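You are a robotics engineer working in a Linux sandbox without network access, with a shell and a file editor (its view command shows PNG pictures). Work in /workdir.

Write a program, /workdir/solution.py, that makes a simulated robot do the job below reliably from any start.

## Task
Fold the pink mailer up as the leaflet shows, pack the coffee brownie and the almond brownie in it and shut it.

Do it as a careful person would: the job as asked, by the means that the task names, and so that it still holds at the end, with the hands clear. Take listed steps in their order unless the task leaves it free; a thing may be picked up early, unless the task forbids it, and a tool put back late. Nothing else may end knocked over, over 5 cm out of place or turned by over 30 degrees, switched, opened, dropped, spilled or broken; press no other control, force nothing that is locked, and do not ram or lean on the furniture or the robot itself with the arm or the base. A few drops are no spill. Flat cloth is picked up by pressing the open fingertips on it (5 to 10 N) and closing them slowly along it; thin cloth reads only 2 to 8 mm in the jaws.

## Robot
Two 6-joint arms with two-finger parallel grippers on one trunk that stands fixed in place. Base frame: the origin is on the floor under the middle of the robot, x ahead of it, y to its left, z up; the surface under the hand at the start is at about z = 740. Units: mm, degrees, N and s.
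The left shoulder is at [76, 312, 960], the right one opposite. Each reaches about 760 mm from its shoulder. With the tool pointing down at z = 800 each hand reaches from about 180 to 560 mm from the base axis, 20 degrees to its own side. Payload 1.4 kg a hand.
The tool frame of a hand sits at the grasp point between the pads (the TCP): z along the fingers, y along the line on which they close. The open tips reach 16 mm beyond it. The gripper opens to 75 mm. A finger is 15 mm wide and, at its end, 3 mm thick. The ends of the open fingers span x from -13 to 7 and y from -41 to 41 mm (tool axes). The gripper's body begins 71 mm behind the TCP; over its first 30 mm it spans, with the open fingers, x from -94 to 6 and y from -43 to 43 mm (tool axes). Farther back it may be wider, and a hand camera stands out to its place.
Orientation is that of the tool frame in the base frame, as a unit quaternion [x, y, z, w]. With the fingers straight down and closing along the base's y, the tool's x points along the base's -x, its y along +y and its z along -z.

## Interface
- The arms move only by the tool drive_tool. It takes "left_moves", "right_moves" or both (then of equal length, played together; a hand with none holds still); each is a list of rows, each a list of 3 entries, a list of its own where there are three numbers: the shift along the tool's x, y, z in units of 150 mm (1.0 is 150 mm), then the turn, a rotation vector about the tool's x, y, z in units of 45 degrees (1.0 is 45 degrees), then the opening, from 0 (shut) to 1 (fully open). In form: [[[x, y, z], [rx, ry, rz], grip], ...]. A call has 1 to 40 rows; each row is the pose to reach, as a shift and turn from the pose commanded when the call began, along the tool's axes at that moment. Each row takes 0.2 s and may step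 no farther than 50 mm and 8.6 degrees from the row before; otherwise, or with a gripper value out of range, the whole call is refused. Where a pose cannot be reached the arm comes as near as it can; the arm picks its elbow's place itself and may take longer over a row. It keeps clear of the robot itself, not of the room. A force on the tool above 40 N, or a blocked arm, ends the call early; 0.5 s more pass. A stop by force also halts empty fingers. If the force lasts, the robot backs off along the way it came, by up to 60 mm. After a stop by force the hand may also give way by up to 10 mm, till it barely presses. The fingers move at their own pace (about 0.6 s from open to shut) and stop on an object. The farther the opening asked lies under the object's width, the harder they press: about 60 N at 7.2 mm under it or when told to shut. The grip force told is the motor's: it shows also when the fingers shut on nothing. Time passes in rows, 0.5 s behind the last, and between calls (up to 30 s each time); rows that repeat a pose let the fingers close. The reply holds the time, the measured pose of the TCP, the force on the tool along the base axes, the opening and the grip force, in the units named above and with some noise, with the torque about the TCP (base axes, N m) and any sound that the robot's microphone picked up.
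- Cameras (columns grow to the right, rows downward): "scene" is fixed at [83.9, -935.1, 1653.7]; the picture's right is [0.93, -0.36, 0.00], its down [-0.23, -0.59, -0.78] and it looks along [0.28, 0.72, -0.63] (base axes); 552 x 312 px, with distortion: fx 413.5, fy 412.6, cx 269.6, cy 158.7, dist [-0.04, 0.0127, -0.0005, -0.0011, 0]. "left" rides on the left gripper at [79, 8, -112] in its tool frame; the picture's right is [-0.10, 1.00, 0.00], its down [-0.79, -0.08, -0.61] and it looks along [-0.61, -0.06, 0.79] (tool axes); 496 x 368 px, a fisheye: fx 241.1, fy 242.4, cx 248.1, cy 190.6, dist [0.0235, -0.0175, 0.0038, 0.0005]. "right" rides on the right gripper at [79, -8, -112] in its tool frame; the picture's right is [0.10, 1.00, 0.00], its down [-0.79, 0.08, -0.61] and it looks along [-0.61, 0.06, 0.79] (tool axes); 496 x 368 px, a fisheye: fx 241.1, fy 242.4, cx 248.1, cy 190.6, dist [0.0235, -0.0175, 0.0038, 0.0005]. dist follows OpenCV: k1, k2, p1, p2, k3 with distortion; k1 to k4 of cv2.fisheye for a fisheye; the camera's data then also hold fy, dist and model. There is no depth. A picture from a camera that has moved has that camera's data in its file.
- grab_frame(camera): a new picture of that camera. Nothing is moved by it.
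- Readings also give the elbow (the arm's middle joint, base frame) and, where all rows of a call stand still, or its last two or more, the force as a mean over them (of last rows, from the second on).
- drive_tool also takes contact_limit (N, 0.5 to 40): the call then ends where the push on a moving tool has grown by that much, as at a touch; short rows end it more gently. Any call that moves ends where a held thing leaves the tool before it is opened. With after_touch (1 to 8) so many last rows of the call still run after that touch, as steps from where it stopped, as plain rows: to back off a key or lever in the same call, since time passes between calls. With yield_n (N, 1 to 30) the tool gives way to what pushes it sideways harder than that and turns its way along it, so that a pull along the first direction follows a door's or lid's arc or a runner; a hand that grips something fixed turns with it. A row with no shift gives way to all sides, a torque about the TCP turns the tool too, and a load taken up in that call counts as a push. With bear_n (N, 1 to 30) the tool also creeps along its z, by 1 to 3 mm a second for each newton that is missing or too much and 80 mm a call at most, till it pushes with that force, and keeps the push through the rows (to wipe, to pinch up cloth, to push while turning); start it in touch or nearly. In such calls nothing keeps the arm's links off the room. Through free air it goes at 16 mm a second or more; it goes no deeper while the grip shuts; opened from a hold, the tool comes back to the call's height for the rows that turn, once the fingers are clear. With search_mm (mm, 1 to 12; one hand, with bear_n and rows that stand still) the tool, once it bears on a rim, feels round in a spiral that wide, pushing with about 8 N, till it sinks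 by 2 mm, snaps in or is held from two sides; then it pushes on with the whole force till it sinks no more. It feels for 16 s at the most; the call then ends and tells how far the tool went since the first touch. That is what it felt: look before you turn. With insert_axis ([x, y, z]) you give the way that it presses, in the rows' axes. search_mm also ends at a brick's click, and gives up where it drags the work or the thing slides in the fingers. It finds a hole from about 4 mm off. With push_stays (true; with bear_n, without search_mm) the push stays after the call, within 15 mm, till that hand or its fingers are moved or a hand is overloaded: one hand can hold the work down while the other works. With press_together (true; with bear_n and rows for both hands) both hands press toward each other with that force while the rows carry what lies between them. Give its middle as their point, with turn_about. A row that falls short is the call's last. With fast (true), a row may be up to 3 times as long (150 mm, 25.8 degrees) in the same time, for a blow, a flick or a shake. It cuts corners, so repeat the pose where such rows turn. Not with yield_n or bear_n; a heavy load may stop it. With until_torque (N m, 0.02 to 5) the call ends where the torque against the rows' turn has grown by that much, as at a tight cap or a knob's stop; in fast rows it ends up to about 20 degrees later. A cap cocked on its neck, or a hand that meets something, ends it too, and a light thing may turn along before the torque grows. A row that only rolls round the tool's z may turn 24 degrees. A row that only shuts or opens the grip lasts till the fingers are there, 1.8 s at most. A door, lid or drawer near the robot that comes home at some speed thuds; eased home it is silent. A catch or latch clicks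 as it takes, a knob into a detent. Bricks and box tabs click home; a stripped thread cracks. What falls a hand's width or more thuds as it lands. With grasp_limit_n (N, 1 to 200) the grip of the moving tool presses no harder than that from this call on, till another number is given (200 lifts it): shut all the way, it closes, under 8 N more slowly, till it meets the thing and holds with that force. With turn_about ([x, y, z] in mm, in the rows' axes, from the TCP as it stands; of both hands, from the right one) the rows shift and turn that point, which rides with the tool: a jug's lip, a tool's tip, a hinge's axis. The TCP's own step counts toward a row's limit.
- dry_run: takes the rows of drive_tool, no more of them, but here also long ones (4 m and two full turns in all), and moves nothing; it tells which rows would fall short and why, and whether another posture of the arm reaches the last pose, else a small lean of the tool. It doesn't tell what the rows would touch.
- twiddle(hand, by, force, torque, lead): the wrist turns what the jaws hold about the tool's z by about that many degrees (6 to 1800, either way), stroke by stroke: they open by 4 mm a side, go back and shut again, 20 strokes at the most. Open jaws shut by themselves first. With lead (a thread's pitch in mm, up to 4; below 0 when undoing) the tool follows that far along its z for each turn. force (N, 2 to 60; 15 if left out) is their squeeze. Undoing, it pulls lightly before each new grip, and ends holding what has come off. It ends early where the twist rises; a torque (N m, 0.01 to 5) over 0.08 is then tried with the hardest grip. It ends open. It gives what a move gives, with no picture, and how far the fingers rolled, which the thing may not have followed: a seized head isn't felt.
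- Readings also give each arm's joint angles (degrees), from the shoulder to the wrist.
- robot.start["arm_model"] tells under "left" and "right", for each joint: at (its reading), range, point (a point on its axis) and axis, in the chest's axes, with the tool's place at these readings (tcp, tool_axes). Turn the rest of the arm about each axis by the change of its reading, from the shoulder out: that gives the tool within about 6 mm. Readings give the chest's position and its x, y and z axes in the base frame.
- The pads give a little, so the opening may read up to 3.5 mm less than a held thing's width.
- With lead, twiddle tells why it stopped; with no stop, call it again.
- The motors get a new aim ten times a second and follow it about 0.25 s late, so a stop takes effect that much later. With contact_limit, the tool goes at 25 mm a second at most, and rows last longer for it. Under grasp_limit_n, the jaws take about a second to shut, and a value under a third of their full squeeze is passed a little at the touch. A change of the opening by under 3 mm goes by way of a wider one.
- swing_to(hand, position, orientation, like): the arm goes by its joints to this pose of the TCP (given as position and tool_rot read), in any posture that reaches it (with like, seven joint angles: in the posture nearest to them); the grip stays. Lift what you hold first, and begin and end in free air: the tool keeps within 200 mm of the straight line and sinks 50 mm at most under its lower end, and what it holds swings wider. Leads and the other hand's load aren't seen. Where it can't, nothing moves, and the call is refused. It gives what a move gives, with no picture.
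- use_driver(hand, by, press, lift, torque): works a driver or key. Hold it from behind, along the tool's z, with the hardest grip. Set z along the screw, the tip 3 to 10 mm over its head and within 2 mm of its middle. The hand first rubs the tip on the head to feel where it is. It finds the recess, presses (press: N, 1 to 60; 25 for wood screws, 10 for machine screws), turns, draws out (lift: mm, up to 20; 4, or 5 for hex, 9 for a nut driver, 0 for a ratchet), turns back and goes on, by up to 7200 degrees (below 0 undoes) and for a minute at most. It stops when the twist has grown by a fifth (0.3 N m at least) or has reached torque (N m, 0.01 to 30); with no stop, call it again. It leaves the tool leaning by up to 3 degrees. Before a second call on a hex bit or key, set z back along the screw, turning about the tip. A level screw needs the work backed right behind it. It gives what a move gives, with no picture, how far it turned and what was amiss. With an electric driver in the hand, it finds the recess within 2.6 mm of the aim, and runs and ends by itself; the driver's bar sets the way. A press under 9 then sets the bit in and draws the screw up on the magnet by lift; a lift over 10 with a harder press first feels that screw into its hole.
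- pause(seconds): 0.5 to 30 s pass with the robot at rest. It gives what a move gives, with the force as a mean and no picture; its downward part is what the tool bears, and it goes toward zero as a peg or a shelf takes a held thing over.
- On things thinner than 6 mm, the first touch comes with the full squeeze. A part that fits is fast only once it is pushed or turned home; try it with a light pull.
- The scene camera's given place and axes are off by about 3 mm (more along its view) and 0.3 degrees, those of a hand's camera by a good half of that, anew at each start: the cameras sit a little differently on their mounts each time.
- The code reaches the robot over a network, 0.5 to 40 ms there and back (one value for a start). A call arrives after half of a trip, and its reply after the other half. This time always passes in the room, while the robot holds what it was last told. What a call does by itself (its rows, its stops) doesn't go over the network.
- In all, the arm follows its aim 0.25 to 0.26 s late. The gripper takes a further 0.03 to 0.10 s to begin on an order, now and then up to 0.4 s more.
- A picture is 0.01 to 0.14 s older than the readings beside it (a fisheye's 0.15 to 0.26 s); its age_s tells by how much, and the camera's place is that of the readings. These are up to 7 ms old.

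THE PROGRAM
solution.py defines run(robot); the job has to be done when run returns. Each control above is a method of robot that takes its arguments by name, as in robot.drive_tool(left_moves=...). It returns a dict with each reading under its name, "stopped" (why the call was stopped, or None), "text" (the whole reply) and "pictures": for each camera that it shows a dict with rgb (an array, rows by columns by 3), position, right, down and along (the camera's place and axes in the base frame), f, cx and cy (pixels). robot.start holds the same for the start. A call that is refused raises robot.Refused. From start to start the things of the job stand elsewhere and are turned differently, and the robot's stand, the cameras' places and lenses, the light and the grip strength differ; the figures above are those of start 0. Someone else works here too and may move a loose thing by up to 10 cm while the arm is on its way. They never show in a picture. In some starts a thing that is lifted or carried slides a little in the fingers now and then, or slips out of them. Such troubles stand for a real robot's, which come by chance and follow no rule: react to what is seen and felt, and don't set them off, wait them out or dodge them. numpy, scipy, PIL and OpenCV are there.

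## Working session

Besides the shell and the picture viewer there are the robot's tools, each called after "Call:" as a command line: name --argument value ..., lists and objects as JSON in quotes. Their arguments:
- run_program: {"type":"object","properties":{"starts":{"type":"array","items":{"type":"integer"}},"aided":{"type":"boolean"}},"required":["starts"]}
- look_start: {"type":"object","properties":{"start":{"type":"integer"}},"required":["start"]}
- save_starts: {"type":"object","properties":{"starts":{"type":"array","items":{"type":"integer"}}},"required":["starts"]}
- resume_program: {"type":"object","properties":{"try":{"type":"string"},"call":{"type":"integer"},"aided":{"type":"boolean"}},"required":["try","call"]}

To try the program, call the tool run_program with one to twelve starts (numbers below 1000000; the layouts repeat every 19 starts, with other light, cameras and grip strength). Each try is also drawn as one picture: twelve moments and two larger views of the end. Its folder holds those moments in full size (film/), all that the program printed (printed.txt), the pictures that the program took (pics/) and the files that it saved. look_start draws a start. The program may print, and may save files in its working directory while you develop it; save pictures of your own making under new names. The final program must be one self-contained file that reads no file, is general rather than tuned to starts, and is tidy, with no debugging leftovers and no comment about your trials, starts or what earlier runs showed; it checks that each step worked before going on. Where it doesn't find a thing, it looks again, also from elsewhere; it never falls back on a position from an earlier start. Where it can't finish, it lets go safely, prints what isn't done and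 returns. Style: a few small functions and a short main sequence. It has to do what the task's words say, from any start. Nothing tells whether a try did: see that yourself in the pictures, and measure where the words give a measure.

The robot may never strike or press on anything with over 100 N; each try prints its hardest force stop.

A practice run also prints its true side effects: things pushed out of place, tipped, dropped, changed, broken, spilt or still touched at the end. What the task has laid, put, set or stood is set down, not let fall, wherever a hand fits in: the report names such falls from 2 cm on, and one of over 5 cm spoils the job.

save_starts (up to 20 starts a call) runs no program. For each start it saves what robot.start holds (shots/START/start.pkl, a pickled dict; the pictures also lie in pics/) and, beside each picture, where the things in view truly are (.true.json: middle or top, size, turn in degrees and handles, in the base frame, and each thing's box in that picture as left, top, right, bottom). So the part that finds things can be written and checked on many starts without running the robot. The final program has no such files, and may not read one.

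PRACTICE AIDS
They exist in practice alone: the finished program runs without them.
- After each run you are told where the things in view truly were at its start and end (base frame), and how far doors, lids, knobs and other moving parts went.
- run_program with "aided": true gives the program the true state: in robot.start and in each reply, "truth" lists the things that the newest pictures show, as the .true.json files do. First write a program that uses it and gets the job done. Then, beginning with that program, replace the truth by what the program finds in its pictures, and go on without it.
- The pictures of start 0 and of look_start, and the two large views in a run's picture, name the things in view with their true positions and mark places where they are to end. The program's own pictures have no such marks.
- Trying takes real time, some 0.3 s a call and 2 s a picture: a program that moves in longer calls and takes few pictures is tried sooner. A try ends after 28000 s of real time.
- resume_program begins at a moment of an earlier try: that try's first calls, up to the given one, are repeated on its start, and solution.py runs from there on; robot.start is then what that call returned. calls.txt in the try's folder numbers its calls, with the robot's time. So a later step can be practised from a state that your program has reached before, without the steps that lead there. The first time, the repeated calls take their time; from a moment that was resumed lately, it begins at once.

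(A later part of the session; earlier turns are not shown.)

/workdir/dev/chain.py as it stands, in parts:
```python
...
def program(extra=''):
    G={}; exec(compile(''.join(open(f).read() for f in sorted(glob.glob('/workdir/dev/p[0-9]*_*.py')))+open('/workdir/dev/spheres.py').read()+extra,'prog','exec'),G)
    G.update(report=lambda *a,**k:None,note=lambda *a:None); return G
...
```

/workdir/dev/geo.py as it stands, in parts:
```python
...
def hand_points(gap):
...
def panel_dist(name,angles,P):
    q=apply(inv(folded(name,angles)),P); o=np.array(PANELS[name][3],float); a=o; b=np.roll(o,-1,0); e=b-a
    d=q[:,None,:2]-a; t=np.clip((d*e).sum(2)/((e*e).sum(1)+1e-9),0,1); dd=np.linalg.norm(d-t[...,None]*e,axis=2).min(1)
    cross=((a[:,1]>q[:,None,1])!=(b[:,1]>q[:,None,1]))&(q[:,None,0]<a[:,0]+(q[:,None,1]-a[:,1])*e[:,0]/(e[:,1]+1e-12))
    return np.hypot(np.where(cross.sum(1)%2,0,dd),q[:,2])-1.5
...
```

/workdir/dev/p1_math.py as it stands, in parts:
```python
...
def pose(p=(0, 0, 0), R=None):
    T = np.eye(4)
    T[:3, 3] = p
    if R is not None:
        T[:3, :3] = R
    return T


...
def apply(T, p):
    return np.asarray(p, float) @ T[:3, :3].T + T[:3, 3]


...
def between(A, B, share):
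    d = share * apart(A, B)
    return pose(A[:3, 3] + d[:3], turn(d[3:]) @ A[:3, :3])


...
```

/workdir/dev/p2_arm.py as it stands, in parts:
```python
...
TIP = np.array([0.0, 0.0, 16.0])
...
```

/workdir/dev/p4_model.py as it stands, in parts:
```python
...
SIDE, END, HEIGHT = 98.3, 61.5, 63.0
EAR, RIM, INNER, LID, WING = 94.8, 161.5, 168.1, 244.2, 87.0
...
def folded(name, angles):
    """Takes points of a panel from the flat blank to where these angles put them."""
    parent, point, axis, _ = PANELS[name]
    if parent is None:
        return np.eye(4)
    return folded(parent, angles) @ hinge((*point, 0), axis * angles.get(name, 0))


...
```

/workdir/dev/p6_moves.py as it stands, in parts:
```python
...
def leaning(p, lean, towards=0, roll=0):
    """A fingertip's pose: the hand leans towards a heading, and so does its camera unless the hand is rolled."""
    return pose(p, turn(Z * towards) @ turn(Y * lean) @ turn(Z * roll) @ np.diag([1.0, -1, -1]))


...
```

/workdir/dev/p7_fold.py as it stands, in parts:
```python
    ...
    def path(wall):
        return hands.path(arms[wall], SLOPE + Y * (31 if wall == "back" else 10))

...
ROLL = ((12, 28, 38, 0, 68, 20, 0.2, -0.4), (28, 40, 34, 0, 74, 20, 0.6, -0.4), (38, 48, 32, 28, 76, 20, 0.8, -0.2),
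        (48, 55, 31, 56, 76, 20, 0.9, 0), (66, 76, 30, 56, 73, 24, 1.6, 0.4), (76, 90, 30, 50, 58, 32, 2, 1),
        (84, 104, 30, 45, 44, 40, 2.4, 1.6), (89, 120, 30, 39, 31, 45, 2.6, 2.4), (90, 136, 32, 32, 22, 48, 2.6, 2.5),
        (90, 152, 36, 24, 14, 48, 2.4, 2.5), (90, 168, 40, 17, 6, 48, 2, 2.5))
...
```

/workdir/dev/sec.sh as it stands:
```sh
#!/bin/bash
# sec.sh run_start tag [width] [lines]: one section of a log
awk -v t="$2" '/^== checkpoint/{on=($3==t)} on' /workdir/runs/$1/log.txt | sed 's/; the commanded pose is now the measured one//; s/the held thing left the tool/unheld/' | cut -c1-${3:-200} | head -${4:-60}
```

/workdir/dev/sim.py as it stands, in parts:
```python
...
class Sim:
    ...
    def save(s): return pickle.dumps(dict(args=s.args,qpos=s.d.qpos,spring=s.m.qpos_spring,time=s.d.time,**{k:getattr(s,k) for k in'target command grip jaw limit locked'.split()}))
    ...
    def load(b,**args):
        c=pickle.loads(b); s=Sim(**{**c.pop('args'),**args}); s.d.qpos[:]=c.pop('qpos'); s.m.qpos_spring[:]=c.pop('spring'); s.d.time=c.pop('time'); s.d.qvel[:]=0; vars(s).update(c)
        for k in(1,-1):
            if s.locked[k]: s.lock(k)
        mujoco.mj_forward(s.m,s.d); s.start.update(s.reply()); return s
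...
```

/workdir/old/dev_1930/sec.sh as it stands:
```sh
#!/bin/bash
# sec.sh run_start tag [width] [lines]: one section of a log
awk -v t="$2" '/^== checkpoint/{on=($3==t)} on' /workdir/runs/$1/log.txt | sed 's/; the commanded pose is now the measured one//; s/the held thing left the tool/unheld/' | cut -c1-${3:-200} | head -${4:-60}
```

```bash
cd /workdir/runs; for r in 049_start{0,7,12,5,13,6,2,8,9,16,18} 048_start{0,1,4,6,14}; do echo "$r: $(awk '/^== checkpoint raise_sides/{exit} / fit /{l=$0} END{print l}' $r/log.txt | cut -c1-200)"; done; python3 - <<'EOF'
import sys; sys.path.insert(0,'/workdir/dev')
from PIL import Image
ims=[Image.open(f).convert('RGB') for f in ('/workdir/runs/049_start18/film/09_776s.png','/workdir/runs/049_start2/film/09_688s.png')]
print([i.size for i in ims])
EOF
```

```text
049_start0: #363 fit 0.98 0.5s true(430,0,-89) err(-3.0,1.1,0.2) Rfe=91[87] Rbe=81[85] Ri=15 Lfe=86 Lbe=81 Li=15
049_start7: #320 fit 0.99 0.7s true(430,0,-93) err(-0.1,1.0,-0.3) Rfe=89[85] Rbe=81[85] Ri=14 Lfe=89[85] Lbe=80[85] Li=15
049_start12: #370 fit 0.99 0.7s true(429,-1,-88) err(-0.4,-0.5,0.2) Rfe=90[86] Rbe=79[86] Ri=15 Lfe=89[86] Lbe=81[85] Li=16
049_start5: #466 fit 0.98 0.5s true(436,2,-93) err(-3.1,1.3,0.0) Rfe=91[85] Rbe=81[85] Ri=15 Lfe=90[95] Lbe=83 Li=14
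049_start13: #381 fit 0.98 0.5s true(432,-3,-89) err(-3.0,-1.1,-0.1) Rfe=88[85] Rbe=83 Ri=15 Lfe=89[85] Lbe=78[86] Li=15
049_start6: #347 fit 0.98 0.6s true(435,-1,-94) err(-0.4,0.8,0.4) Rfe=91[88] Rbe=77[85] Rw=1[4] Ri=19 Lfe=91[94] Lbe=79[84] Li=13
049_start2: #340 fit 0.99 0.6s true(434,-1,-90) err(-1.2,1.2,-0.5) Rfe=90[85] Rbe=82[88] Ri=15 Lfe=90[86] Lbe=81[85] Li=15
049_start8: #282 fit 0.98 0.4s true(433,3,-92) err(-1.0,0.5,-0.3) Rfe=90[86] Rbe=79[85] Ri=15 Lfe=86 Lbe=80[86] Li=15
049_start9: #409 fit 0.99 0.6s true(432,1,-88) err(0.1,0.4,-0.6) Rfe=90[85] Rbe=80[85] Ri=15 Lfe=87 Lbe=80[85] Li=15
049_start16: #312 fit 0.98 0.6s true(434,3,-92) err(-1.5,0.6,-0.2) Rfe=91[85] Rbe=80[85] Ri=15 Lfe=89[85] Lbe=79[84] Li=15
049_start18: #381 fit 0.99 0.5s true(434,-3,-90) err(-2.7,0.7,-0.1) Rfe=91[86] Rbe=80[85] Ri=15 Lfe=87 Lbe=82[86] Li=14
048_start0: #417 fit 0.89 0.4s true(437,-2,-88) err(0.0,0.0,0.5) Rfe=90[85] Rbe=82[85] Ri=25[30] Lfe=91 Lbe=66 Li=16
048_start1: #343 fit 0.94 0.5s true(434,3,-93) err(0.5,-0.5,0.2) Rfe=90[85] Rbe=80[85] Ri=19 Lfe=85 Lbe=81[84] Li=15
048_start4: #328 fit 0.80 0.5s true(429,-5,-91) err(-1.5,-0.5,0.1) Rfe=88 Rbe=80[85] Ri=16 Lfe=87 Lbe=79[86] Li=15[-26]
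048_start6: #322 fit 0.97 0.5s true(436,2,-92) err(-0.0,0.0,-0.3) Rfe=90[85] Rbe=80[85] Ri=14 Lfe=89[85] Lbe=78[85] Li=2[-19]
048_start14: #346 fit 0.88 0.5s true(436,3,-92) err(0.2,-0.7,0.0) Rfe=91[85] Rbe=83 Ri=15 Lfe=91 Lbe=68 Li=15
[(640, 400), (640, 400)]
```

```bash
cd /workdir/dev; cat > t3.py <<'EOF'
import pickle,glob,numpy as np
for r in '049_start0 049_start7 049_start12 049_start5 049_start13 049_start6 049_start2 049_start8 049_start9 049_start16 049_start18 048_start0 048_start1 048_start4 048_start6 048_start14'.split():
    n=pickle.load(open(f'../runs/{r}/ck_raise_sides.pkl','rb'))['n']
    F=[f for f in pickle.load(open(f'../runs/{r}/fits.pkl','rb')) if f['ns'][0]<=n]
    a=F[-1]['out'][1]; 
    last={}
    for f in F:
        last.update(f['true'][1])
    print(r,'seen',{k:round(a[k]) for k in('front','back','lid','tuck',('wing',1),('wing',-1))}.values(),'true',{k:round(last.get(k,-99)) for k in('front','back','lid','tuck',('wing',1),('wing',-1))}.values())
EOF
python3 t3.py; python3 - <<'EOF'
from PIL import Image
im=Image.open('/workdir/runs/049_start18/film/09_776s.png').convert('RGB')
im.resize((1280,800),Image.LANCZOS).save('/workdir/v/m.png')
EOF
```

```text
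049_start0 seen dict_values([88, 88, -4, 0, 0, 0]) true dict_values([0, 0, 0, 0, 1, 0])
049_start7 seen dict_values([88, 88, -4, 0, 0, 0]) true dict_values([0, 0, 0, -1, 1, 0])
049_start12 seen dict_values([88, 88, 4, 0, 0, 0]) true dict_values([0, 19, 0, 0, 1, 0])
049_start5 seen dict_values([88, 88, -7, 0, 0, 0]) true dict_values([0, 22, -2, -1, 1, 0])
049_start13 seen dict_values([88, 88, -3, 0, 0, 0]) true dict_values([0, 21, 0, -1, 1, 0])
049_start6 seen dict_values([88, 88, -2, 0, 4, 0]) true dict_values([0, 52, 0, -1, 1, 0])
049_start2 seen dict_values([88, 88, -2, 0, 0, 0]) true dict_values([0, 0, 0, 1, 1, 0])
049_start8 seen dict_values([88, 88, -4, 0, 0, 0]) true dict_values([0, 21, 0, -1, 1, 0])
049_start9 seen dict_values([88, 88, 0, 0, 0, 0]) true dict_values([0, 22, 0, 0, 1, 0])
049_start16 seen dict_values([88, 88, -3, 0, 0, 0]) true dict_values([0, 21, 0, -1, 1, 0])
049_start18 seen dict_values([88, 88, 2, 0, 0, 0]) true dict_values([0, 20, 0, 1, 1, 0])
048_start0 seen dict_values([88, 88, -4, 0, 0, 0]) true dict_values([0, 0, 0, 1, 1, 0])
048_start1 seen dict_values([88, 88, -8, 0, 0, 0]) true dict_values([0, 21, -6, 0, 1, 0])
048_start4 seen dict_values([88, 88, 2, 0, 0, 0]) true dict_values([0, 0, -99, -99, 1, 0])
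048_start6 seen dict_values([88, 88, -4, 0, 0, 0]) true dict_values([0, 0, -99, -99, 1, 0])
048_start14 seen dict_values([88, 88, 3, 0, 0, 0]) true dict_values([0, 0, 0, -1, 1, 0])
```

View /workdir/v/m.png

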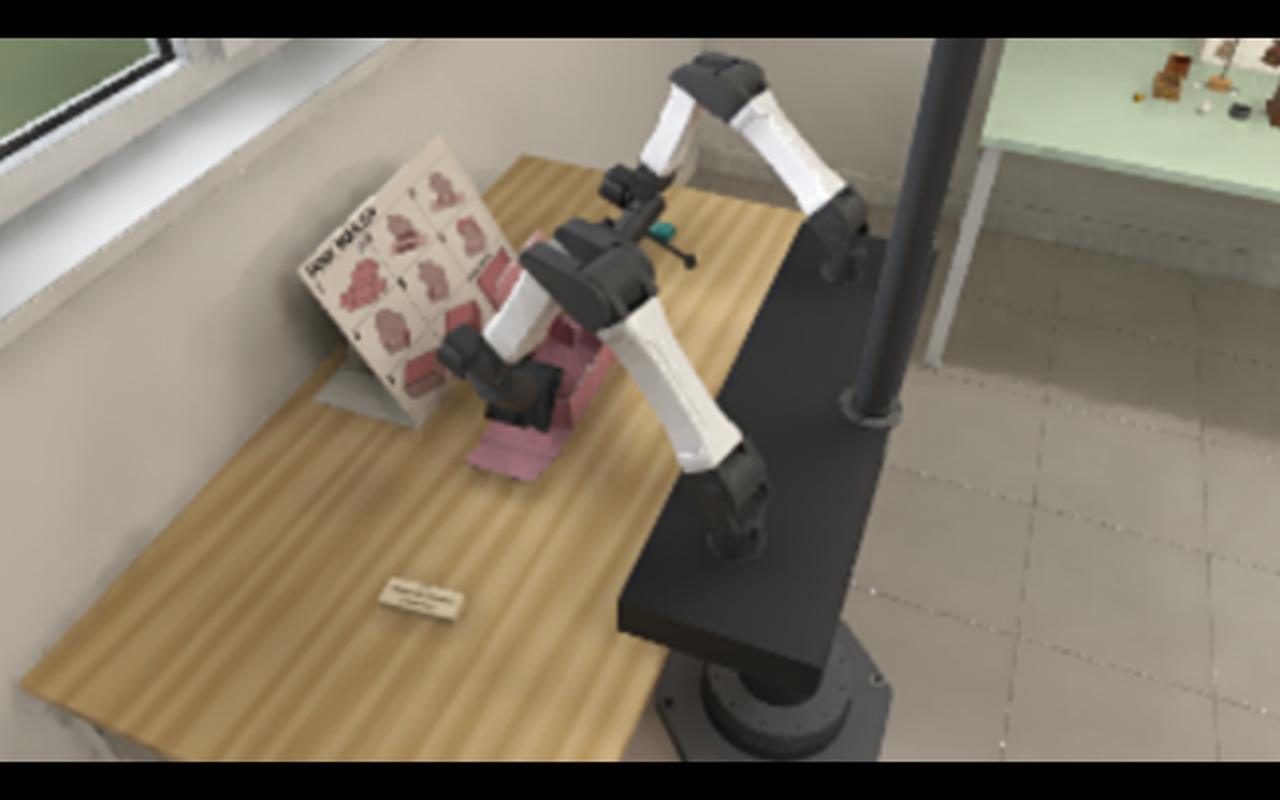

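```bash
cd /workdir/dev; cat geo.py; cat sim.py | head -150
```

```text
"""design helpers: hand surface points against the card's panels"""
import sys,pickle; sys.path.insert(0,'/workdir/dev')
from util import *
G=load('p1_math','p2_arm','p3_cam','p4_model'); globals().update(G)
def thick(z): return np.interp(-z,[-16,0,20,40,60],[3,5,11.5,21,32])
def hand_points(gap):
    P=[];N=[]
    for z in np.arange(16,-61,-4.):
        lo=np.interp(-z,[-16,38,53],[-8,-60,-100])
        for x in np.linspace(4,lo,max(3,int((4-lo)/6))):
            for s in(1,-1):
                for y in(0,thick(z)): P.append((x,s*(gap/2+y),z)); N.append('finger')
    for x in np.linspace(-94,6,15):
        for y in np.linspace(-43,43,13):
            for z in(-71,-81,-91,-101):
                P.append((x,y,z)); N.append('body')
    for a in range(0,360,30):
        for z in range(-100,-200,-15): P.append((-44+30*cos(a),30*sin(a),z)); N.append('motor')
    for x in(64,80,96):
        for y in(-18,0,18):
            for z in(-102,-118,-134): P.append((x,y,z)); N.append('cam')
    for x in range(4,64,8): P.append((x,0,-121)); N.append('cam')
    return np.array(P,float),np.array(N)
def panel_dist(name,angles,P):
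    q=apply(inv(folded(name,angles)),P); o=np.array(PANELS[name][3],float); a=o; b=np.roll(o,-1,0); e=b-a
    d=q[:,None,:2]-a; t=np.clip((d*e).sum(2)/((e*e).sum(1)+1e-9),0,1); dd=np.linalg.norm(d-t[...,None]*e,axis=2).min(1)
    cross=((a[:,1]>q[:,None,1])!=(b[:,1]>q[:,None,1]))&(q[:,None,0]<a[:,0]+(q[:,None,1]-a[:,1])*e[:,0]/(e[:,1]+1e-12))
    return np.hypot(np.where(cross.sum(1)%2,0,dd),q[:,2])-1.5
def near(T,gap,angles,skip=(),limit=10):
    """T in the box frame"""
    P,N=hand_points(gap); P=apply(T,P); out={}
    for n in PANELS:
        if n in skip: continue
        d=panel_dist(n,angles,P)
        if d.min()<limit: out[n if isinstance(n,str) else n[0]+('R' if n[1]>0 else 'L')]=f'{N[d.argmin()]}{d.min():.0f}'
    m=(N!='finger')|(hand_points(gap)[0][:,2]<-5)
    if P[m,2].min()<limit: out['table']=f'{N[m][P[m,2].argmin()]}{P[m,2].min()+1.5:.0f}'
    return out
ST=start(17); L,R=Arm(ST,'left'),Arm(ST,'right')
def box_at(x,y,yaw): return pose([x,y,741.5],turn(Z*(yaw-90)))
def tool(p,along,camera,tip=TIP):
    Rm=facing(along,camera); return pose(np.asarray(p,float)-Rm@np.asarray(tip,float),Rm)
def trunk(arm,T,gap=0):
    A=arm.balls(arm.joints_for(T),gap)[7:]; return (np.linalg.norm(np.maximum(0,abs(A[:,:3]-[10,0,820])-[150,445,35]),axis=1)-A[:,3]).min()
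def aimed(lean,yaw,cam=-Y):
    """hand's top leans towards +u by lean, then the whole hand is yawed about z"""
    Rm=turn(Z*yaw); return Rm@np.array([-sin(lean),0,-cos(lean)]),Rm@np.asarray(cam,float)
def mir(T): return np.diag([-1.,1,1,1])@T@np.diag([1.,-1,1,1])
def lean(u,v): return unit([-np.tan(np.radians(u)),-np.tan(np.radians(v)),-1])
def both(box,TL,TR,gl=0,gr=0): return clearance(L.balls(L.joints_for(box@TL),gl),R.balls(R.joints_for(box@TR),gr))
def key(T,tip=TIP): return T@pose(-np.asarray(tip,float))
CORNER=np.array([4.,0,16])
"""My own small physics model of the arms and the card, from measured values. Offers the robot's calls."""
import os,sys,pickle,copy
os.environ['MUJOCO_GL']='disable'
sys.path.insert(0,'/workdir/dev')
import mujoco
from util import *
K=load('p1_math','p2_arm','p3_cam','p4_model'); globals().update({k:K[k] for k in 'Arm pose inv apply turn turn_of PANELS folded X Y Z Rotation SHOULDER UPPER FORE CRANK WRIST WRIST_IN_TOOL FRICTION LOW HIGH sin cos unit heading nudge'.split()})
KP=np.array([80,80,80,10,10,10.]); KD=np.array([5,5,5,1.5,1.5,1.5])
NAME={'floor':'pink mailer','front':'front wall','back':'back wall','lid':'lid','tuck':'tuck flap'}
for s,w in((1,'right'),(-1,'left')):
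    for k,n in{'front ear':'front ear','back ear':'back ear','wing':'lid wing','outer':'outer wall','rim':'wall top','inner':'inner wall'}.items(): NAME[k,s]=w+' '+n
def tag(n): return n if isinstance(n,str) else ('R' if n[1]>0 else 'L')+n[0].replace(' ','_')
CREASE=dict(front=4.5,back=4.5,lid=4.1,tuck=3.9,wing=2.65,outer=2.9,rim=2.9,inner=1.5); CREASE['front ear']=CREASE['back ear']=1.44
HINGES=[n for n in PANELS if n!='floor']
def f(v,k=1e-3): return ' '.join(f'{x*k:.6g}' for x in np.ravel(v))
def quat(R): return f(np.roll(Rotation.from_matrix(R).as_quat(),1),1)
def xml(mu,mucard):
    meshes=[]
    def mesh(name,V): meshes.append(f'<mesh name="{name}" vertex="{f(V)}"/>'); return f'type="mesh" mesh="{name}"'
    def panel(n,origin):
        parent,point,axis,outline=PANELS[n]; o=np.array(outline,float); p=np.r_[point,0] if parent else np.zeros(3)
        if n[0]=='inner': o=o[abs(o[:,0])<231]; o[:,0]=np.clip(o[:,0],-229.3,229.3)
        if 'ear' in n[0]: o[:,1]=np.sign(o[:,1])*np.maximum(abs(o[:,1]),65.3)
        lo,hi=o.min(0),o.max(0)
        if n in('floor','front','back','lid') or n[0] in('outer','rim'): g=f'type="box" pos="{f(np.r_[(lo+hi)/2,0]-p)}" size="{f(np.r_[(hi-lo)/2,1.5])}"'
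        else: g=mesh(tag(n),[np.r_[q,z]-p for q in o for z in(-1.5,1.5)])
        more=''
        def block(name,a,b,extra=''): a,b=np.array(a,float),np.array(b,float); return f'<geom name="{name}" class="card" type="box" pos="{f(np.r_[(a+b)/2,0]-p)}" size="{f(np.r_[abs(b-a)/2,1.5])}" {extra}/>'
        if n=='floor':
            g=f'type="box" size="{f([90,61.5,1.5])}"'
            more=''.join(block(f'floor{k}{i}',(k*u0,v0),(k*u1,v1)) for k in(1,-1) for i,(u0,u1,v0,v1) in enumerate([(95.2,98.3,-61.5,61.5),(90,95.2,-61.5,-46),(90,95.2,-20,20),(90,95.2,46,61.5)]))
        if n[0]=='inner': more=''.join(block(f'{tag(n)}tab{k}',(n[1]*222,k*22),(n[1]*232.2,k*43)) for k in(1,-1))
        j=f'<joint name="{tag(n)}" axis="{f(axis,1)}" stiffness="{0.72*CREASE[n if isinstance(n,str) else n[0]]*180/np.pi/1000}" frictionloss="{0.72*CREASE[n if isinstance(n,str) else n[0]]*9/1000}" solreffriction="0.004 1" solimpfriction="0.999 0.9999 0.001" damping="0.004" armature="2e-5" range="-178 178" limited="true"/>' if parent else '<joint type="free" name="floor"/>'
        return f'<body name="{tag(n)}" pos="{f(p-origin)}">{j}<geom name="{tag(n)}" class="card" {g}/>'+more+''.join(panel(c,p) for c in PANELS if PANELS[c][0]==n)+'</body>'
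    def ring(z,s):
        lo=np.interp(-z,[-16,0,20,38,71],[-8,-18,-35,-53,-90]); t=np.interp(-z,[-16,0,20,40,60,71],[3,5,11.5,21,32,32])
        return [(x,s*y,z) for x in(4,lo) for y in(0,t)]
    def arm(a,s):
        J=lambda i,ax: f'<joint name="{a}{i}" axis="{ax}" damping="{KD[i]}" armature="{0.04 if i<3 else 0.005}" frictionloss="{np.radians(FRICTION[i])*KP[i]}" solreffriction="0.004 1" solimpfriction="0.999 0.9999 0.001"/>'
        fingers=''.join(f'<body name="{a}f{k}" gravcomp="1"><joint name="{a}f{k}" type="slide" axis="0 {k} 0" armature="0.6" damping="120" range="0 0.0375" limited="true"/>'+''.join(f'<geom name="{a}_finger{"+" if k>0 else "-"}{i}" class="hand" mass="0.02" {mesh(f"{a}f{k}{i}",ring(z0,k)+ring(z1,k))}/>' for i,(z0,z1) in enumerate([(16,0),(0,-20),(-20,-38),(-38,-71)]))+'</body>' for k in(1,-1))
        Rt=np.diag([-1.,1,-1]); e=FORE*np.array([-sin(CRANK),0,cos(CRANK)])
        return f'''<body name="{a}0" pos="{f([60,-300*s,960])}" gravcomp="1">{J(0,f"0 0 {s}")}<geom class="ghost" size="0.03" mass="0.5"/>
<body pos="{f([SHOULDER,0,0])}" gravcomp="1">{J(1,"0 1 0")}<geom name="{a}_upper" class="hand" type="capsule" size="0.034" fromto="0 0 0.02 0 0 {UPPER/1000}" mass="1.2"/>
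<body pos="{f([0,0,UPPER])}" gravcomp="1">{J(2,"0 1 0")}<geom name="{a}_fore" class="hand" type="capsule" size="0.03" fromto="-0.06 0 0 {f(e)}" mass="1"/>
<body pos="{f(e)}" gravcomp="1">{J(3,"0 1 0")}<geom name="{a}_wrist" class="hand" type="capsule" size="0.034" fromto="{f([0,0,WRIST])} {f([-70,0,WRIST])}" mass="0.4"/>
<body pos="{f([0,0,WRIST])}" quat="{quat(turn(Y*180)@turn(X*90*s))}" gravcomp="1">{J(4,f"{-s} 0 0")}<geom class="ghost" size="0.03" mass="0.3"/>
<body gravcomp="1">{J(5,f"0 0 {-s}")}<geom class="ghost" size="0.03" mass="0.1"/>
<body name="{a}tool" pos="{f(-Rt@WRIST_IN_TOOL)}" quat="{quat(Rt)}" gravcomp="1">
<geom name="{a}_body" class="hand" type="box" pos="-0.044 0 -0.086" size="0.05 0.043 0.015" mass="0.3"/>
<geom name="{a}_motor" class="hand" type="cylinder" pos="-0.044 0 -0.135" size="0.031 0.035" mass="0.3"/>
<geom name="{a}_cam" class="hand" type="box" pos="0.08 0 -0.118" size="0.016 0.018 0.016" mass="0.03"/>
<geom name="{a}_bracket" class="hand" type="box" pos="0.03 0 -0.121" size="0.04 0.01 0.006" mass="0.01"/>{fingers}</body></body></body></body></body></body></body>'''
    world=panel('floor',np.zeros(3))+arm('l',-1)+arm('r',1)+''.join(f'<body name="b{i}" pos="0.4 {y} 0.75"><joint type="free" name="b{i}"/><geom name="brownie{i}" class="card" type="box" size="0.0525 0.02 0.01" mass="0.08" friction="0.5"/></body>' for i,y in enumerate((.6,-.6)))
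    act=''.join(f'<position joint="{a}{i}" kp="{KP[i]}"/>' for a in'lr' for i in range(6))+''.join(f'<position joint="{a}f1" kp="33000" forcerange="-120 120" forcelimited="true"/>' for a in'lr')
    eq=''.join(f'<joint joint1="{a}f1" joint2="{a}f-1" solref="0.004 1" solimp="0.99 0.999 0.001"/>' for a in'lr')
    ex=''
    return f'''<mujoco><compiler angle="degree"/><option timestep="0.002" integrator="implicitfast" cone="elliptic" impratio="5" iterations="40" tolerance="1e-7" noslip_iterations="2"/>
<default><geom solref="0.004 1" solimp="0.99 0.999 0.0005"/>
<default class="card"><geom density="165" friction="{mucard}" contype="1" conaffinity="15"/></default>
<default class="hand"><geom friction="{mu}" contype="2" conaffinity="9"/></default><default class="ghost"><geom contype="0" conaffinity="0" group="3"/></default></default>
<asset>{"".join(meshes)}</asset><worldbody><geom name="table" type="plane" size="2 2 1" pos="0 0 0.74" friction="0.35" contype="8" conaffinity="3"/>
<geom name="trunk" type="box" pos="0.01 0 0.82" size="0.15 0.445 0.035" contype="8" conaffinity="3"/>{world}</worldbody><contact>{ex}</contact><equality>{eq}</equality><actuator>{act}</actuator></mujoco>'''.replace('name="l_','contype="4" conaffinity="11" name="l_')
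BASE=start(17)
class Sim:
    class Refused(Exception): pass
    def __init__(s,box=(410,0,-90),angles={},seed=0,noise=0.0,mu=0.7,mucard=0.4,stiff=1.0):
        s.args=dict(seed=seed,noise=noise,mu=mu,mucard=mucard,stiff=stiff); s.m=m=mujoco.MjModel.from_xml_string(xml(mu,mucard)); s.d=d=mujoco.MjData(m); r=np.random.default_rng(seed)
        adr=lambda n: m.joint(n).qposadr[0]
        s.h=np.array([adr(tag(n)) for n in HINGES]); s.j={a:np.array([adr(f'{a[0]}{i}') for i in range(6)]) for a in('left','right')}; s.g={a:adr(a[0]+'f1') for a in s.j}
        for n in HINGES: m.joint(tag(n)).stiffness[0]*=stiff
        s.off={a:r.normal(0,0.13*noise,6) for a in s.j}
        for a in s.j:
            for i in range(6): m.joint(f'{a[0]}{i}').frictionloss[0]*=1+0.2*noise*r.uniform(-1,1)
        st={k:v for k,v in BASE.items() if k!='pictures'}; st['chest position']=[0,0,960]; st['chest axes']=np.eye(3).tolist()
        s.kin={a:Arm(st,a) for a in s.j}; s.target={a:s.kin[a].angles.copy() for a in s.j}; s.command={a:s.kin[a].reading for a in s.j}; s.grip={a:1. for a in s.j}; s.jaw={a:1. for a in s.j}; s.limit={a:60 for a in s.j}
        for a in s.j: d.qpos[s.j[a]]=np.radians(s.target[a]+s.off[a]); d.qpos[s.g[a]]=d.qpos[adr(a[0]+'f-1')]=0.0375
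        s.locked={1:False,-1:False}; s.set(box,angles); s.film=[]; s.touch={}; s.start=dict(st); s.run(0.3); s.start.update(s.reply()); s.start['truth']=s.truth()
    def set(s,box=None,angles=None):
        if box is not None: s.d.qpos[:7]=[box[0]/1e3,box[1]/1e3,.7415,cos(box[2]/2),0,0,sin(box[2]/2)]
        if angles is not None:
            a=np.array([angles.get(n,angles.get(n[0],0)) for n in HINGES],float); s.d.qpos[s.h]=np.radians(a); s.m.qpos_spring[s.h]=np.radians(np.maximum(0,a-8.5+8*np.cos(np.radians(a))*[n=='back' for n in HINGES])*(a>5))
            for n in('front','back'):
                if angles.get(n,0)>48: s.m.qpos_spring[s.h[HINGES.index(n)]]=np.radians(65+2*(n=='back'))
            for k in(1,-1):
                if all(angles.get((n,k),angles.get(n,0))>75 for n in('outer','rim','inner')): s.lock(k)
        s.d.qvel[:]=0; mujoco.mj_forward(s.m,s.d)
    def lock(s,k):
        s.locked[k]=True
        for n in('outer','rim','inner'): j=s.m.joint(tag((n,k))); j.stiffness[0]=5; s.m.qpos_spring[j.qposadr[0]]=np.radians(dict(outer=90,rim=80,inner=100)[n]); j.damping[0]=0.03
    def angles(s): return dict(zip(HINGES,np.degrees(s.d.qpos[s.h])))
    def box(s): return pose(s.d.qpos[:3]*1e3,s.d.xmat[s.m.body('floor').id].reshape(3,3))
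    def save(s): return pickle.dumps(dict(args=s.args,qpos=s.d.qpos,spring=s.m.qpos_spring,time=s.d.time,**{k:getattr(s,k) for k in'target command grip jaw limit locked'.split()}))
    @staticmethod
    def load(b,**args):
        c=pickle.loads(b); s=Sim(**{**c.pop('args'),**args}); s.d.qpos[:]=c.pop('qpos'); s.m.qpos_spring[:]=c.pop('spring'); s.d.time=c.pop('time'); s.d.qvel[:]=0; vars(s).update(c)
        for k in(1,-1):
            if s.locked[k]: s.lock(k)
        mujoco.mj_forward(s.m,s.d); s.start.update(s.reply()); return s
    def contacts(s):
        out={}; F=np.zeros(6); total={'l':np.zeros(3),'r':np.zeros(3)}; B=inv(s.box())
        for i,c in enumerate(s.d.contact):
            a,b=s.m.geom(c.geom1).name,s.m.geom(c.geom2).name; mujoco.mj_contactForce(s.m,s.d,i,F); w=c.frame.reshape(3,3).T@F[:3]
            for n,k in((a,-1),(b,1)):
                if n[1]=='_': total[n[0]]+=k*w
            a,b=[('floor' if x.startswith('floor') else x) for x in(a,b)]
            if F[0]>0.01 and('table' not in(a,b) or '_' in(a[1],b[1])):
                key=tuple(sorted((a,b),key=lambda n:(n[1]!='_',n))); e=out.setdefault(key,[0,np.zeros(3)]); e[0]+=F[0]; e[1]+=F[0]*apply(B,c.pos*1e3)
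        return {k:(v[0],v[1]/v[0]) for k,v in out.items()},total
    def said(s,least=0.15): return ' '.join(f"{a}>{b}:{F:.1f}@{p[0]:.0f},{p[1]:.0f},{p[2]:.0f}" for(a,b),(F,p) in s.contacts()[0].items() if F>least)
    def run(s,seconds,goal=None,watch=None):
        n=int(round(seconds/0.02)); first=dict(s.target); m,d=s.m,s.d; free=np.array([not(h[0] in('outer','rim','inner') and s.locked[h[1]]) for h in HINGES])
        for i in range(1,n+1):
            for k,a in enumerate(s.j):
                if goal and a in goal: s.target[a]=first[a]+(goal[a]-first[a])*i/n
                d.ctrl[6*k:6*k+6]=np.radians(s.target[a]+s.off[a]); s.jaw[a]+=np.clip(s.grip[a]-s.jaw[a],-.033,.033); d.ctrl[12+k]=s.jaw[a]*0.0375-(0.002 if s.jaw[a]<=0 else 0); m.actuator_forcerange[12+k]=[-2*s.limit[a],120]
            mujoco.mj_step(m,d,10)
            t=np.degrees(d.qpos[s.h]); r=np.degrees(m.qpos_spring[s.h]); r2=np.maximum(r,np.where(t>27,.575*(t-27),t-27)); r2=np.minimum(r2,np.where(t>-27,t+27,.575*(t+27))); m.qpos_spring[s.h[free]]=np.radians(r2[free])
            if i%5==0:
                A=s.angles()
                for k in(1,-1):
                    if not s.locked[k] and A['outer',k]>60:
                        p=apply(folded(('inner',k),A),[k*230.4,0,0])
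                        if abs(p[0]*k-91.7)<2.2 and A['rim',k]>78: s.lock(k); free=np.array([not(h[0] in('outer','rim','inner') and s.locked[h[1]]) for h in HINGES]); s.sound='click'
                C,total=s.contacts()
                for key,(F,p) in C.items(): s.touch[key]=max(s.touch.get(key,0),F)
                if watch and max(np.linalg.norm(total[a[0]]) for a in watch)>40: return 'stopped: the force on the tool passed its limit at 40 N'
    def reply(s,stopped=None):
        r=dict(t=round(s.d.time,1),stopped=stopped,text='heard: click, click' if getattr(s,'sound',None) else ''); s.sound=None; total=s.contacts()[1]
        for k,a in enumerate(s.j):
            T=s.kin[a].forward(np.degrees(s.d.qpos[s.j[a]])-s.off[a]); r[a+'_position']=T[:3,3].tolist(); r[a+'_tool_rot']=Rotation.from_matrix(T[:3,:3]).as_quat().tolist()
            r[a+'_finger_gap']=s.d.qpos[s.g[a]]*2e3; r[a+'_contact_force']=total[a[0]].tolist(); r[a+'_grasp_force']=max(0,-s.d.actuator_force[12+k]/2)
        return r
    def drive_tool(s,left_moves=None,right_moves=None,grasp_limit_n=None,**o):
        moves={a:v for a,v in(('left',left_moves),('right',right_moves)) if v}; first=dict(s.command); stopped=None; far=False
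        for a in moves:
            if grasp_limit_n: s.limit[a]=min(60,grasp_limit_n)
        for i in range(len(next(iter(moves.values())))):
            goal={}
            for a in moves:
                p,w,s.grip[a]=moves[a][i]; s.command[a]=first[a]@pose(np.array(p)*150,turn(np.array(w)*45)); goal[a]=np.clip(s.kin[a].inverse(s.command[a]),LOW-3,HIGH+3)
            stopped=s.run(0.2,goal,moves)
            if s.every and i%s.every==0: s.snap()
            if stopped:
                for a in s.j: s.target[a]=np.degrees(s.d.qpos[s.j[a]])-s.off[a]; s.command[a]=s.kin[a].forward(s.target[a])
                break
        s.run(0.4); return s.reply(stopped)
    every=0
    def swing_to(s,hand,position,orientation):
        s.command[hand]=pose(position,Rotation.from_quat(orientation).as_matrix()); s.run(0.4,{hand:s.kin[hand].inverse(s.command[hand])}); return s.reply()
    def pause(s,seconds): s.run(seconds); return s.reply()
```

```bash
cd /workdir/dev; cat loc.py; for s in 0 7 2 9 8; do echo "=== $s"; ./sec.sh 049_start$s raise_sides 200 10 | tail -8; done
```

```text
"""helpers to run solution pieces on my own model"""
import sys,glob,time; sys.path.insert(0,'/workdir/dev')
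from sim import *
def program():
    G={}; exec(compile(''.join(open(f).read() for f in sorted(glob.glob('/workdir/dev/p[0-9]*_*.py')))+open('/workdir/dev/harness.py').read(),'prog','exec'),G); G['STEP']=False; return G
def setup(sim,G=None,quiet=False,park=True):
    G=G or program(); G['log']=(lambda *a:None) if quiet else print; hands=G['begin'](sim); hands.box=pose(np.r_[sim.box()[:2,3],741.5],turn(Z*heading(sim.box()[:3,0])))
    def report(hands,tag,cam=None):
        sim.snap(tag)
        if quiet: return
        hands.robot.note(dict(truth=sim.truth())); B=inv(hands.box)
        print(f'{tag}:',short(sim.angles()),*[f'| {a.name[0]} off{(B[:3,:3]@(apply(a.place,a.point)-apply(a.aim,a.point))).round().astype(int)} g{a.gap:.0f}' for a in hands.both if a.place[2,3]<860 and a.push[2]>-17],'||',' '.join(w for w in sim.said().split() if not(w[1]=='_' and '>floor' in w)))
    G['report']=report; G['checkpoint']=lambda *a: None
    if park: hands.place(*[G['Path'](a).jaws(0).swing(G['spot']([330,380,170])) for a in hands.both],within=9)
    return G,hands
import multiprocessing as mp
def short(A,least=3):
    return ' '.join(f'{tag(n).replace("_ear","E").replace("front","F").replace("back","B")}={A[n]:.0f}' for n in HINGES if abs(A[n])>least)
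def limits(G,hands,sim):
    """watches commanded rows for joint limits, the trunk and the other arm"""
    worst=sim.worst=dict(limit=99,told=999,trunk=999); row=G['Arm'].row
    def watched(a,q,*r):
        T=row(a,q,*r); a.told=a.inverse(T); a.k=getattr(a,'k',0)+1
        worst['limit']=min(worst['limit'],(q-LOW).min(),(HIGH-q).min(),q[2]-21)
        if a.k%3==0:
            A=a.balls(a.told,a.grip*75)[7:]; worst['trunk']=min(worst['trunk'],(np.linalg.norm(np.maximum(0,abs(A[:,:3]-[10,0,820])-[150,445,35]),axis=1)-A[:,3]).min())
        a.trail=getattr(a,'trail',[])+[(a.told,a.grip)]
        return T
    G['Arm'].row=watched; play=G['Hands'].play
    def played(h,*p,**o):
        for a in h.both: a.trail=[(getattr(a,'told',a.q),a.grip)]
        r=play(h,*p,**o); n=max(len(a.trail) for a in h.both)
        for i in list(range(1,n,2))+[n-1]: worst['told']=min(worst['told'],G['clearance'](*[a.balls(a.trail[min(i,len(a.trail)-1)][0],a.trail[min(i,len(a.trail)-1)][1]*75) for a in h.both]))
        if not r: sim.stops=getattr(sim,'stops',0)+1
        return r
    G['Hands'].play=played
MU=[0.7,0.45]
def world(seed,box,angles,noise=1.0,code='',quiet=True):
    r=np.random.default_rng(seed+1000); k=noise if seed else 0
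    A={n:(lambda a:a+(r.normal(0,1.5)*k if 5<abs(a)<88 else 0))(angles.get(n,angles.get(n[0],0))) for n in HINGES}
    sim=Sim(np.array(box)+k*r.normal(0,[5,5,1.5]),A,seed,k,mu=MU[0]+0.15*k*r.uniform(-1,1),mucard=MU[1]+0.25*MU[1]*k*r.uniform(-1,1),stiff=1+0.1*k*r.uniform(-1,1))
    G=program(); exec(code,G); G,hands=setup(sim,G,quiet); limits(G,hands,sim)
    def locate(h,guess=None):
        h.box=pose(np.r_[sim.box()[:2,3]+k*r.normal(0,1.2,2),741.5],turn(Z*(heading(sim.box()[:3,0])+k*r.normal(0,.4))))
        h.angles={n:a+k*r.normal(0,1.5) for n,a in sim.angles().items()}
    G['locate']=locate; locate(hands); sim.touch={}; sim.t0=sim.d.time; sim.b0=sim.box(); G['sim']=sim
    return sim,G,hands
def summary(sim,hide=()):
    T={}
    for(a,b),F in sim.touch.items():
        if a[1]=='_' and F>1: k=a.rstrip('+-0123')+'>'+b; T[k]=max(T.get(k,0),F)
    D=inv(sim.b0)@sim.box()
    return f"{short(sim.angles())} | moved {D[0,3]:.0f},{D[1,3]:.0f},{heading(D[:3,0]):.0f} {'LOCK'*sum(sim.locked.values())} {'STOP'*getattr(sim,'stops',0)} t{sim.d.time-sim.t0:.0f} "+' '.join(f'{k}{v:.0f}' for k,v in sim.worst.items() if v<dict(limit=1,told=25,trunk=35)[k])+' | '+' '.join(f'{k}:{F:.0f}' for k,F in T.items() if k not in hide)
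def _one(a):
    seed,box,angles,noise,code,hide=a; sim,G,hands=world(seed,box,angles,noise,code)
    try: G['step'](hands)
    except G['NotDone'] as e: return f'{seed}: NOTDONE {e} '+summary(sim,hide)
    return f'{seed}: '+getattr(sim,'note','')+summary(sim,hide)
def trials(code,box,angles,seeds=range(6),noise=1.0,hide=()):
    with mp.Pool(2) as p:
        for line in p.imap(_one,[(s,box,angles,noise,code,hide) for s in seeds]): print(line[:260])
def show(code,box,angles,seed=0,noise=1.0,**view):
    sim,G,hands=world(seed,box,angles,noise,code,quiet=False); G['STEP']=True
    try: G['step'](hands)
    except G['NotDone'] as e: print('NOTDONE',e)
    print(summary(sim)); sim.sheet(**view); return sim
def trace(sim,every=2,least=0.3,skip=()):
    """prints contacts as they change"""
    run=sim.run; st=dict(n=0,last=None)
    def traced(seconds,*a,**k):
        r=run(seconds,*a,**k); st['n']+=1; C={k:v for k,v in sim.contacts()[0].items() if v[0]>least and not any(k[0].startswith(x) for x in skip)}; keys=frozenset((a.rstrip('0123'),b) for a,b in C)
        if keys!=st['last'] or(keys and st['n']%every==0): print(f'  t{sim.d.time-sim.t0:.1f}',short(sim.angles()),'|',' '.join(f"{a}>{b}:{F:.1f}@{p[0]:.0f},{p[1]:.0f},{p[2]:.0f}" for(a,b),(F,p) in C.items()))
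        st['last']=keys; return r
    sim.run=traced
=== 0
#370 squared:  | l tip(-102,21,57) off(-4,-5,0) F(3,1,-14) g62 | r tip(97,-33,61) off(0,-6,4) F(-2,4,-15) g0
#372 pressed:  | l tip(-103,-12,56) off(-5,-8,-1) F(3,3,-23) g47 | r tip(166,-28,106) off(-1,0,0) F(0,0,0) g0
#375 back ear top:  | r tip(55,49,52) off(-3,5,8) F(-2,3,-2) g0
#376 back ear free:  | r tip(179,34,70) off(1,3,-1) F(0,-1,1) g0
  #380 STOPPED stopped in row 31 (right hand): unheld @ roll_side:9<raise_side:9<raise_sides:1
#381 rolled:  | r tip(86,36,37) off(-3,12,13) F(-3,0,-5) g17
#383 rim 7 14 0:  | r tip(93,-41,72) off(-2,1,6) F(-1,3,-19) g9
  #384 STOPPED stopped in row 10 (right hand): the force on the tool passed its limit at 40 N (the readings are from after th @ press_rim:3<lock_side:6<raise_side:10
=== 7
#324 squared:  | l tip(-103,25,58) off(-6,-2,2) F(3,1,-14) g62 | r tip(96,-29,60) off(1,0,3) F(-2,2,-13) g0
#326 pressed:  | l tip(-103,-10,57) off(-6,-6,1) F(3,2,-23) g48 | r tip(164,-21,110) off(-2,8,4) F(1,-2,0) g0
#329 back ear top:  | r tip(54,51,52) off(-5,6,10) F(-1,3,-2) g0
#330 back ear free:  | r tip(176,33,72) off(-1,4,0) F(1,-1,1) g0
  #335 STOPPED stopped in row 31 (right hand): unheld @ roll_side:9<raise_side:9<raise_sides:1
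  #335 t=680.9 ['the left forearm leant on something, up to 5 N'] @ roll_side:9<raise_side:9<raise_sides:1
#336 rolled:  | l tip(-107,-9,57) off(-10,-5,0) F(5,3,-24) g48 | r tip(72,39,49) off(-18,16,25) F(-2,4,-11) g18
#338 rim 7 14 0:  | r tip(83,-30,77) off(-12,12,11) F(2,-2,-15) g11
=== 2
#346 squared:  | l tip(-102,25,59) off(-4,-2,2) F(3,1,-14) g62 | r tip(97,-30,61) off(1,-2,3) F(-2,3,-14) g0
#348 pressed:  | l tip(-102,-8,57) off(-4,-4,1) F(3,2,-22) g48 | r tip(167,-22,110) off(1,6,4) F(-1,-1,-1) g0
#353 back ear top:  | r tip(56,49,50) off(-4,4,7) F(-1,3,-1) g0
#354 back ear free:  | r tip(179,33,70) off(1,3,-2) F(0,-1,1) g0
  #360 t=743.6 ['the left forearm leant on something, up to 9 N'] @ roll_side:9<raise_side:9<raise_sides:1
#360 rolled:  | l tip(-117,-8,57) off(-19,-4,0) F(10,3,-26) g48 | r tip(117,30,22) off(27,6,-3) F(-6,-2,-2) g17
  #361 t=745.4 ['the right forearm leant on something, up to 10 N'] @ lock_side:2<raise_side:10<raise_sides:1
  #362 t=747.7 ['the left forearm leant on something, up to 7 N'] @ press_rim:3<lock_side:3<raise_side:10
=== 9
#416 squared:  | l tip(-103,26,58) off(-5,-1,2) F(3,0,-14) g61 | r tip(96,-26,60) off(0,2,3) F(-1,2,-12) g0
#418 pressed:  | l tip(-103,-8,56) off(-5,-4,0) F(3,2,-22) g48 | r tip(166,-24,107) off(0,5,1) F(0,-1,0) g0
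#421 back ear top:  | r tip(55,50,50) off(-5,5,7) F(0,2,0) g0
#422 back ear free:  | r tip(181,32,72) off(3,2,2) F(-1,0,-1) g0
  #428 t=817.6 ['the left forearm leant on something, up to 12 N'] @ roll_side:9<raise_side:9<raise_sides:1
#428 rolled:  | l tip(-117,-7,56) off(-19,-3,0) F(10,3,-26) g48 | r tip(120,25,16) off(30,1,-8) F(-6,-2,-1) g17
  #429 t=819.4 ['the left forearm leant on something, up to 10 N'] @ lock_side:2<raise_side:10<raise_sides:1
  #430 t=821.5 ['the left forearm leant on something, up to 12 N'] @ press_rim:3<lock_side:3<raise_side:10
=== 8
#287 squared:  | l tip(-102,25,57) off(-4,-2,2) F(3,0,-14) g62 | r tip(95,-31,61) off(0,-2,3) F(-1,3,-14) g0
#289 pressed:  | l tip(-101,-10,56) off(-4,-5,0) F(3,2,-22) g49 | r tip(165,-25,107) off(0,4,1) F(0,-1,0) g0
#292 back ear top:  | r tip(56,51,54) off(-5,5,10) F(-2,4,-3) g0
#293 back ear free:  | r tip(178,31,71) off(1,1,-1) F(0,0,0) g0
  #297 t=630.9 ['the left forearm leant on something, up to 10 N'] @ roll_side:9<raise_side:9<raise_sides:1
#297 rolled:  | l tip(-109,-9,56) off(-11,-5,0) F(6,3,-24) g48 | r tip(70,25,29) off(-19,1,5) F(1,-1,-1) g17
#299 rim 7 14 0:  | r tip(83,-37,69) off(-12,5,3) F(4,-3,-11) g8
#300 rim 10.2 25 -2:  | r tip(84,-40,66) off(-11,2,0) F(4,-2,-21) g10
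```

```bash
cd /workdir/dev; cat > t4.py <<'EOF'
from geo import *
from chain import program
P=program()
def keys(ROLL,v=24):
    out=[]
    for outer,bend,reach,gap,lean,pitch,inward,down in ROLL:
        A={("outer",1):outer,("rim",1):bend/2,("inner",1):bend/2}
        touch=apply(folded(("inner",1),A),[INNER+reach,v,-2])
        out.append((P['sideways'](touch,lean,pitch)@pose(-Y*gap/2)@pose(-P['PAD']),gap,A))
    return out
K=keys(P['ROLL'])
for slant in (88,92,96,100):
    print('slant',slant)
    row=[]
    for i,((T0,g0,A0),(T1,g1,A1)) in enumerate(zip(K,K[1:])):
        for s in (0,.5):
            T=between(T0,T1,s); g=g0+(g1-g0)*s
            A={**A0,'back':92,'lid':slant-92,'front':90}
            Pn,N=hand_points(g); Q=apply(T,Pn); d=np.minimum(panel_dist(('wing',1),A,Q),panel_dist('lid',A,Q)); k=d.argmin()
            row.append(f'{i+s}:{N[k]}{d[k]:.0f}@{np.round(Q[k]).astype(int).tolist()}')
    print(' '.join(row[6:]))
EOF
python3 t4.py
```

```text
slant 88
3:finger31@[148, 34, 91] 3.5:finger22@[149, 42, 100] 4:finger13@[148, 48, 113] 4.5:finger13@[148, 49, 128] 5:finger7@[146, 55, 144] 5.5:finger3@[144, 61, 162] 6:finger9@[129, 53, 166] 6.5:finger13@[138, 48, 150] 7:finger18@[126, 43, 153] 7.5:finger21@[119, 40, 153] 8:finger23@[142, 37, 140] 8.5:finger23@[133, 37, 141] 9:finger23@[125, 37, 141] 9.5:finger23@[118, 37, 140]
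slant 92
3:finger29@[148, 34, 91] 3.5:finger19@[149, 42, 100] 4:finger10@[148, 48, 113] 4.5:finger9@[144, 47, 124] 5:finger3@[146, 55, 144] 5.5:finger-0@[141, 55, 160] 6:finger3@[129, 53, 166] 6.5:finger6@[116, 48, 167] 7:finger11@[102, 43, 167] 7.5:finger14@[94, 40, 165] 8:finger17@[87, 37, 162] 8.5:finger17@[80, 37, 158] 9:finger17@[75, 37, 154] 9.5:finger18@[70, 37, 149]
slant 96
3:finger26@[148, 34, 91] 3.5:finger17@[149, 42, 100] 4:finger7@[148, 48, 113] 4.5:finger4@[144, 47, 124] 5:finger0@[143, 49, 142] 5.5:finger-1@[135, 49, 152] 6:finger-1@[126, 48, 163] 6.5:finger-1@[116, 48, 167] 7:finger4@[102, 43, 167] 7.5:finger7@[94, 40, 165] 8:finger10@[87, 37, 162] 8.5:finger10@[80, 37, 158] 9:finger11@[75, 37, 154] 9.5:finger11@[70, 37, 149]
slant 100
3:finger24@[148, 34, 91] 3.5:finger15@[144, 40, 98] 4:finger4@[144, 47, 110] 4.5:finger1@[144, 47, 124] 5:finger0@[139, 48, 137] 5.5:finger-1@[133, 44, 150] 6:finger-1@[121, 43, 154] 6.5:finger-1@[111, 43, 158] 7:finger-1@[126, 43, 153] 7.5:finger-0@[94, 40, 165] 8:finger3@[87, 37, 162] 8.5:finger4@[80, 37, 158] 9:finger4@[75, 37, 154] 9.5:finger5@[70, 37, 149]
```

```bash
cd /workdir/dev; cat >> t4.py <<'EOF'
print('refold')
table=P['table']; leaning=P['leaning']
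def ear_key(angle,wall=88,reach=40,high=42,Y0=((30,-3),(90,-40),(160,-68)),lean=42):
    panel=folded(('back ear',1),{'back':wall,('back ear',1):angle}); yaw,=table(angle,*Y0)
    return leaning(apply(panel,[EAR+reach,END+high,-5]),lean,yaw,-90)@pose(-TIP)
def wing_gap(T,g,slant):
    A={'back':92,'lid':slant-92}; Pn,N=hand_points(g); Q=apply(T,Pn); d=np.minimum(panel_dist(('wing',1),A,Q),panel_dist('lid',A,Q)); k=d.argmin()
    return f'{N[k]}{d[k]:.0f}@{np.round(Q[k]).astype(int).tolist()}'
for slant in (88,96):
    print(slant,*[f'{a}:'+wing_gap(ear_key(a),0,slant) for a in (20,40,60,80,100,130,160)], 'approach',wing_gap(pose([45,0,10])@ear_key(20),0,slant),'leave',wing_gap(pose([30,0,15])@ear_key(60),0,slant))
EOF
python3 t4.py | tail -3
```

```text
refold
88 20:finger17@[160, 62, 111] 40:finger14@[157, 60, 112] 60:finger14@[156, 56, 112] 80:finger15@[155, 52, 112] 100:finger15@[155, 51, 112] 130:finger12@[151, 52, 112] 160:finger8@[138, 52, 103] approach finger58@[199, 56, 99] leave finger37@[176, 47, 105]
96 20:finger16@[159, 55, 111] 40:finger13@[156, 53, 112] 60:finger11@[153, 49, 112] 80:body11@[153, 46, 137] 100:body10@[147, 41, 137] 130:body6@[148, 48, 137] 160:body0@[143, 50, 136] approach finger57@[198, 49, 99] leave finger34@[174, 40, 105]
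```

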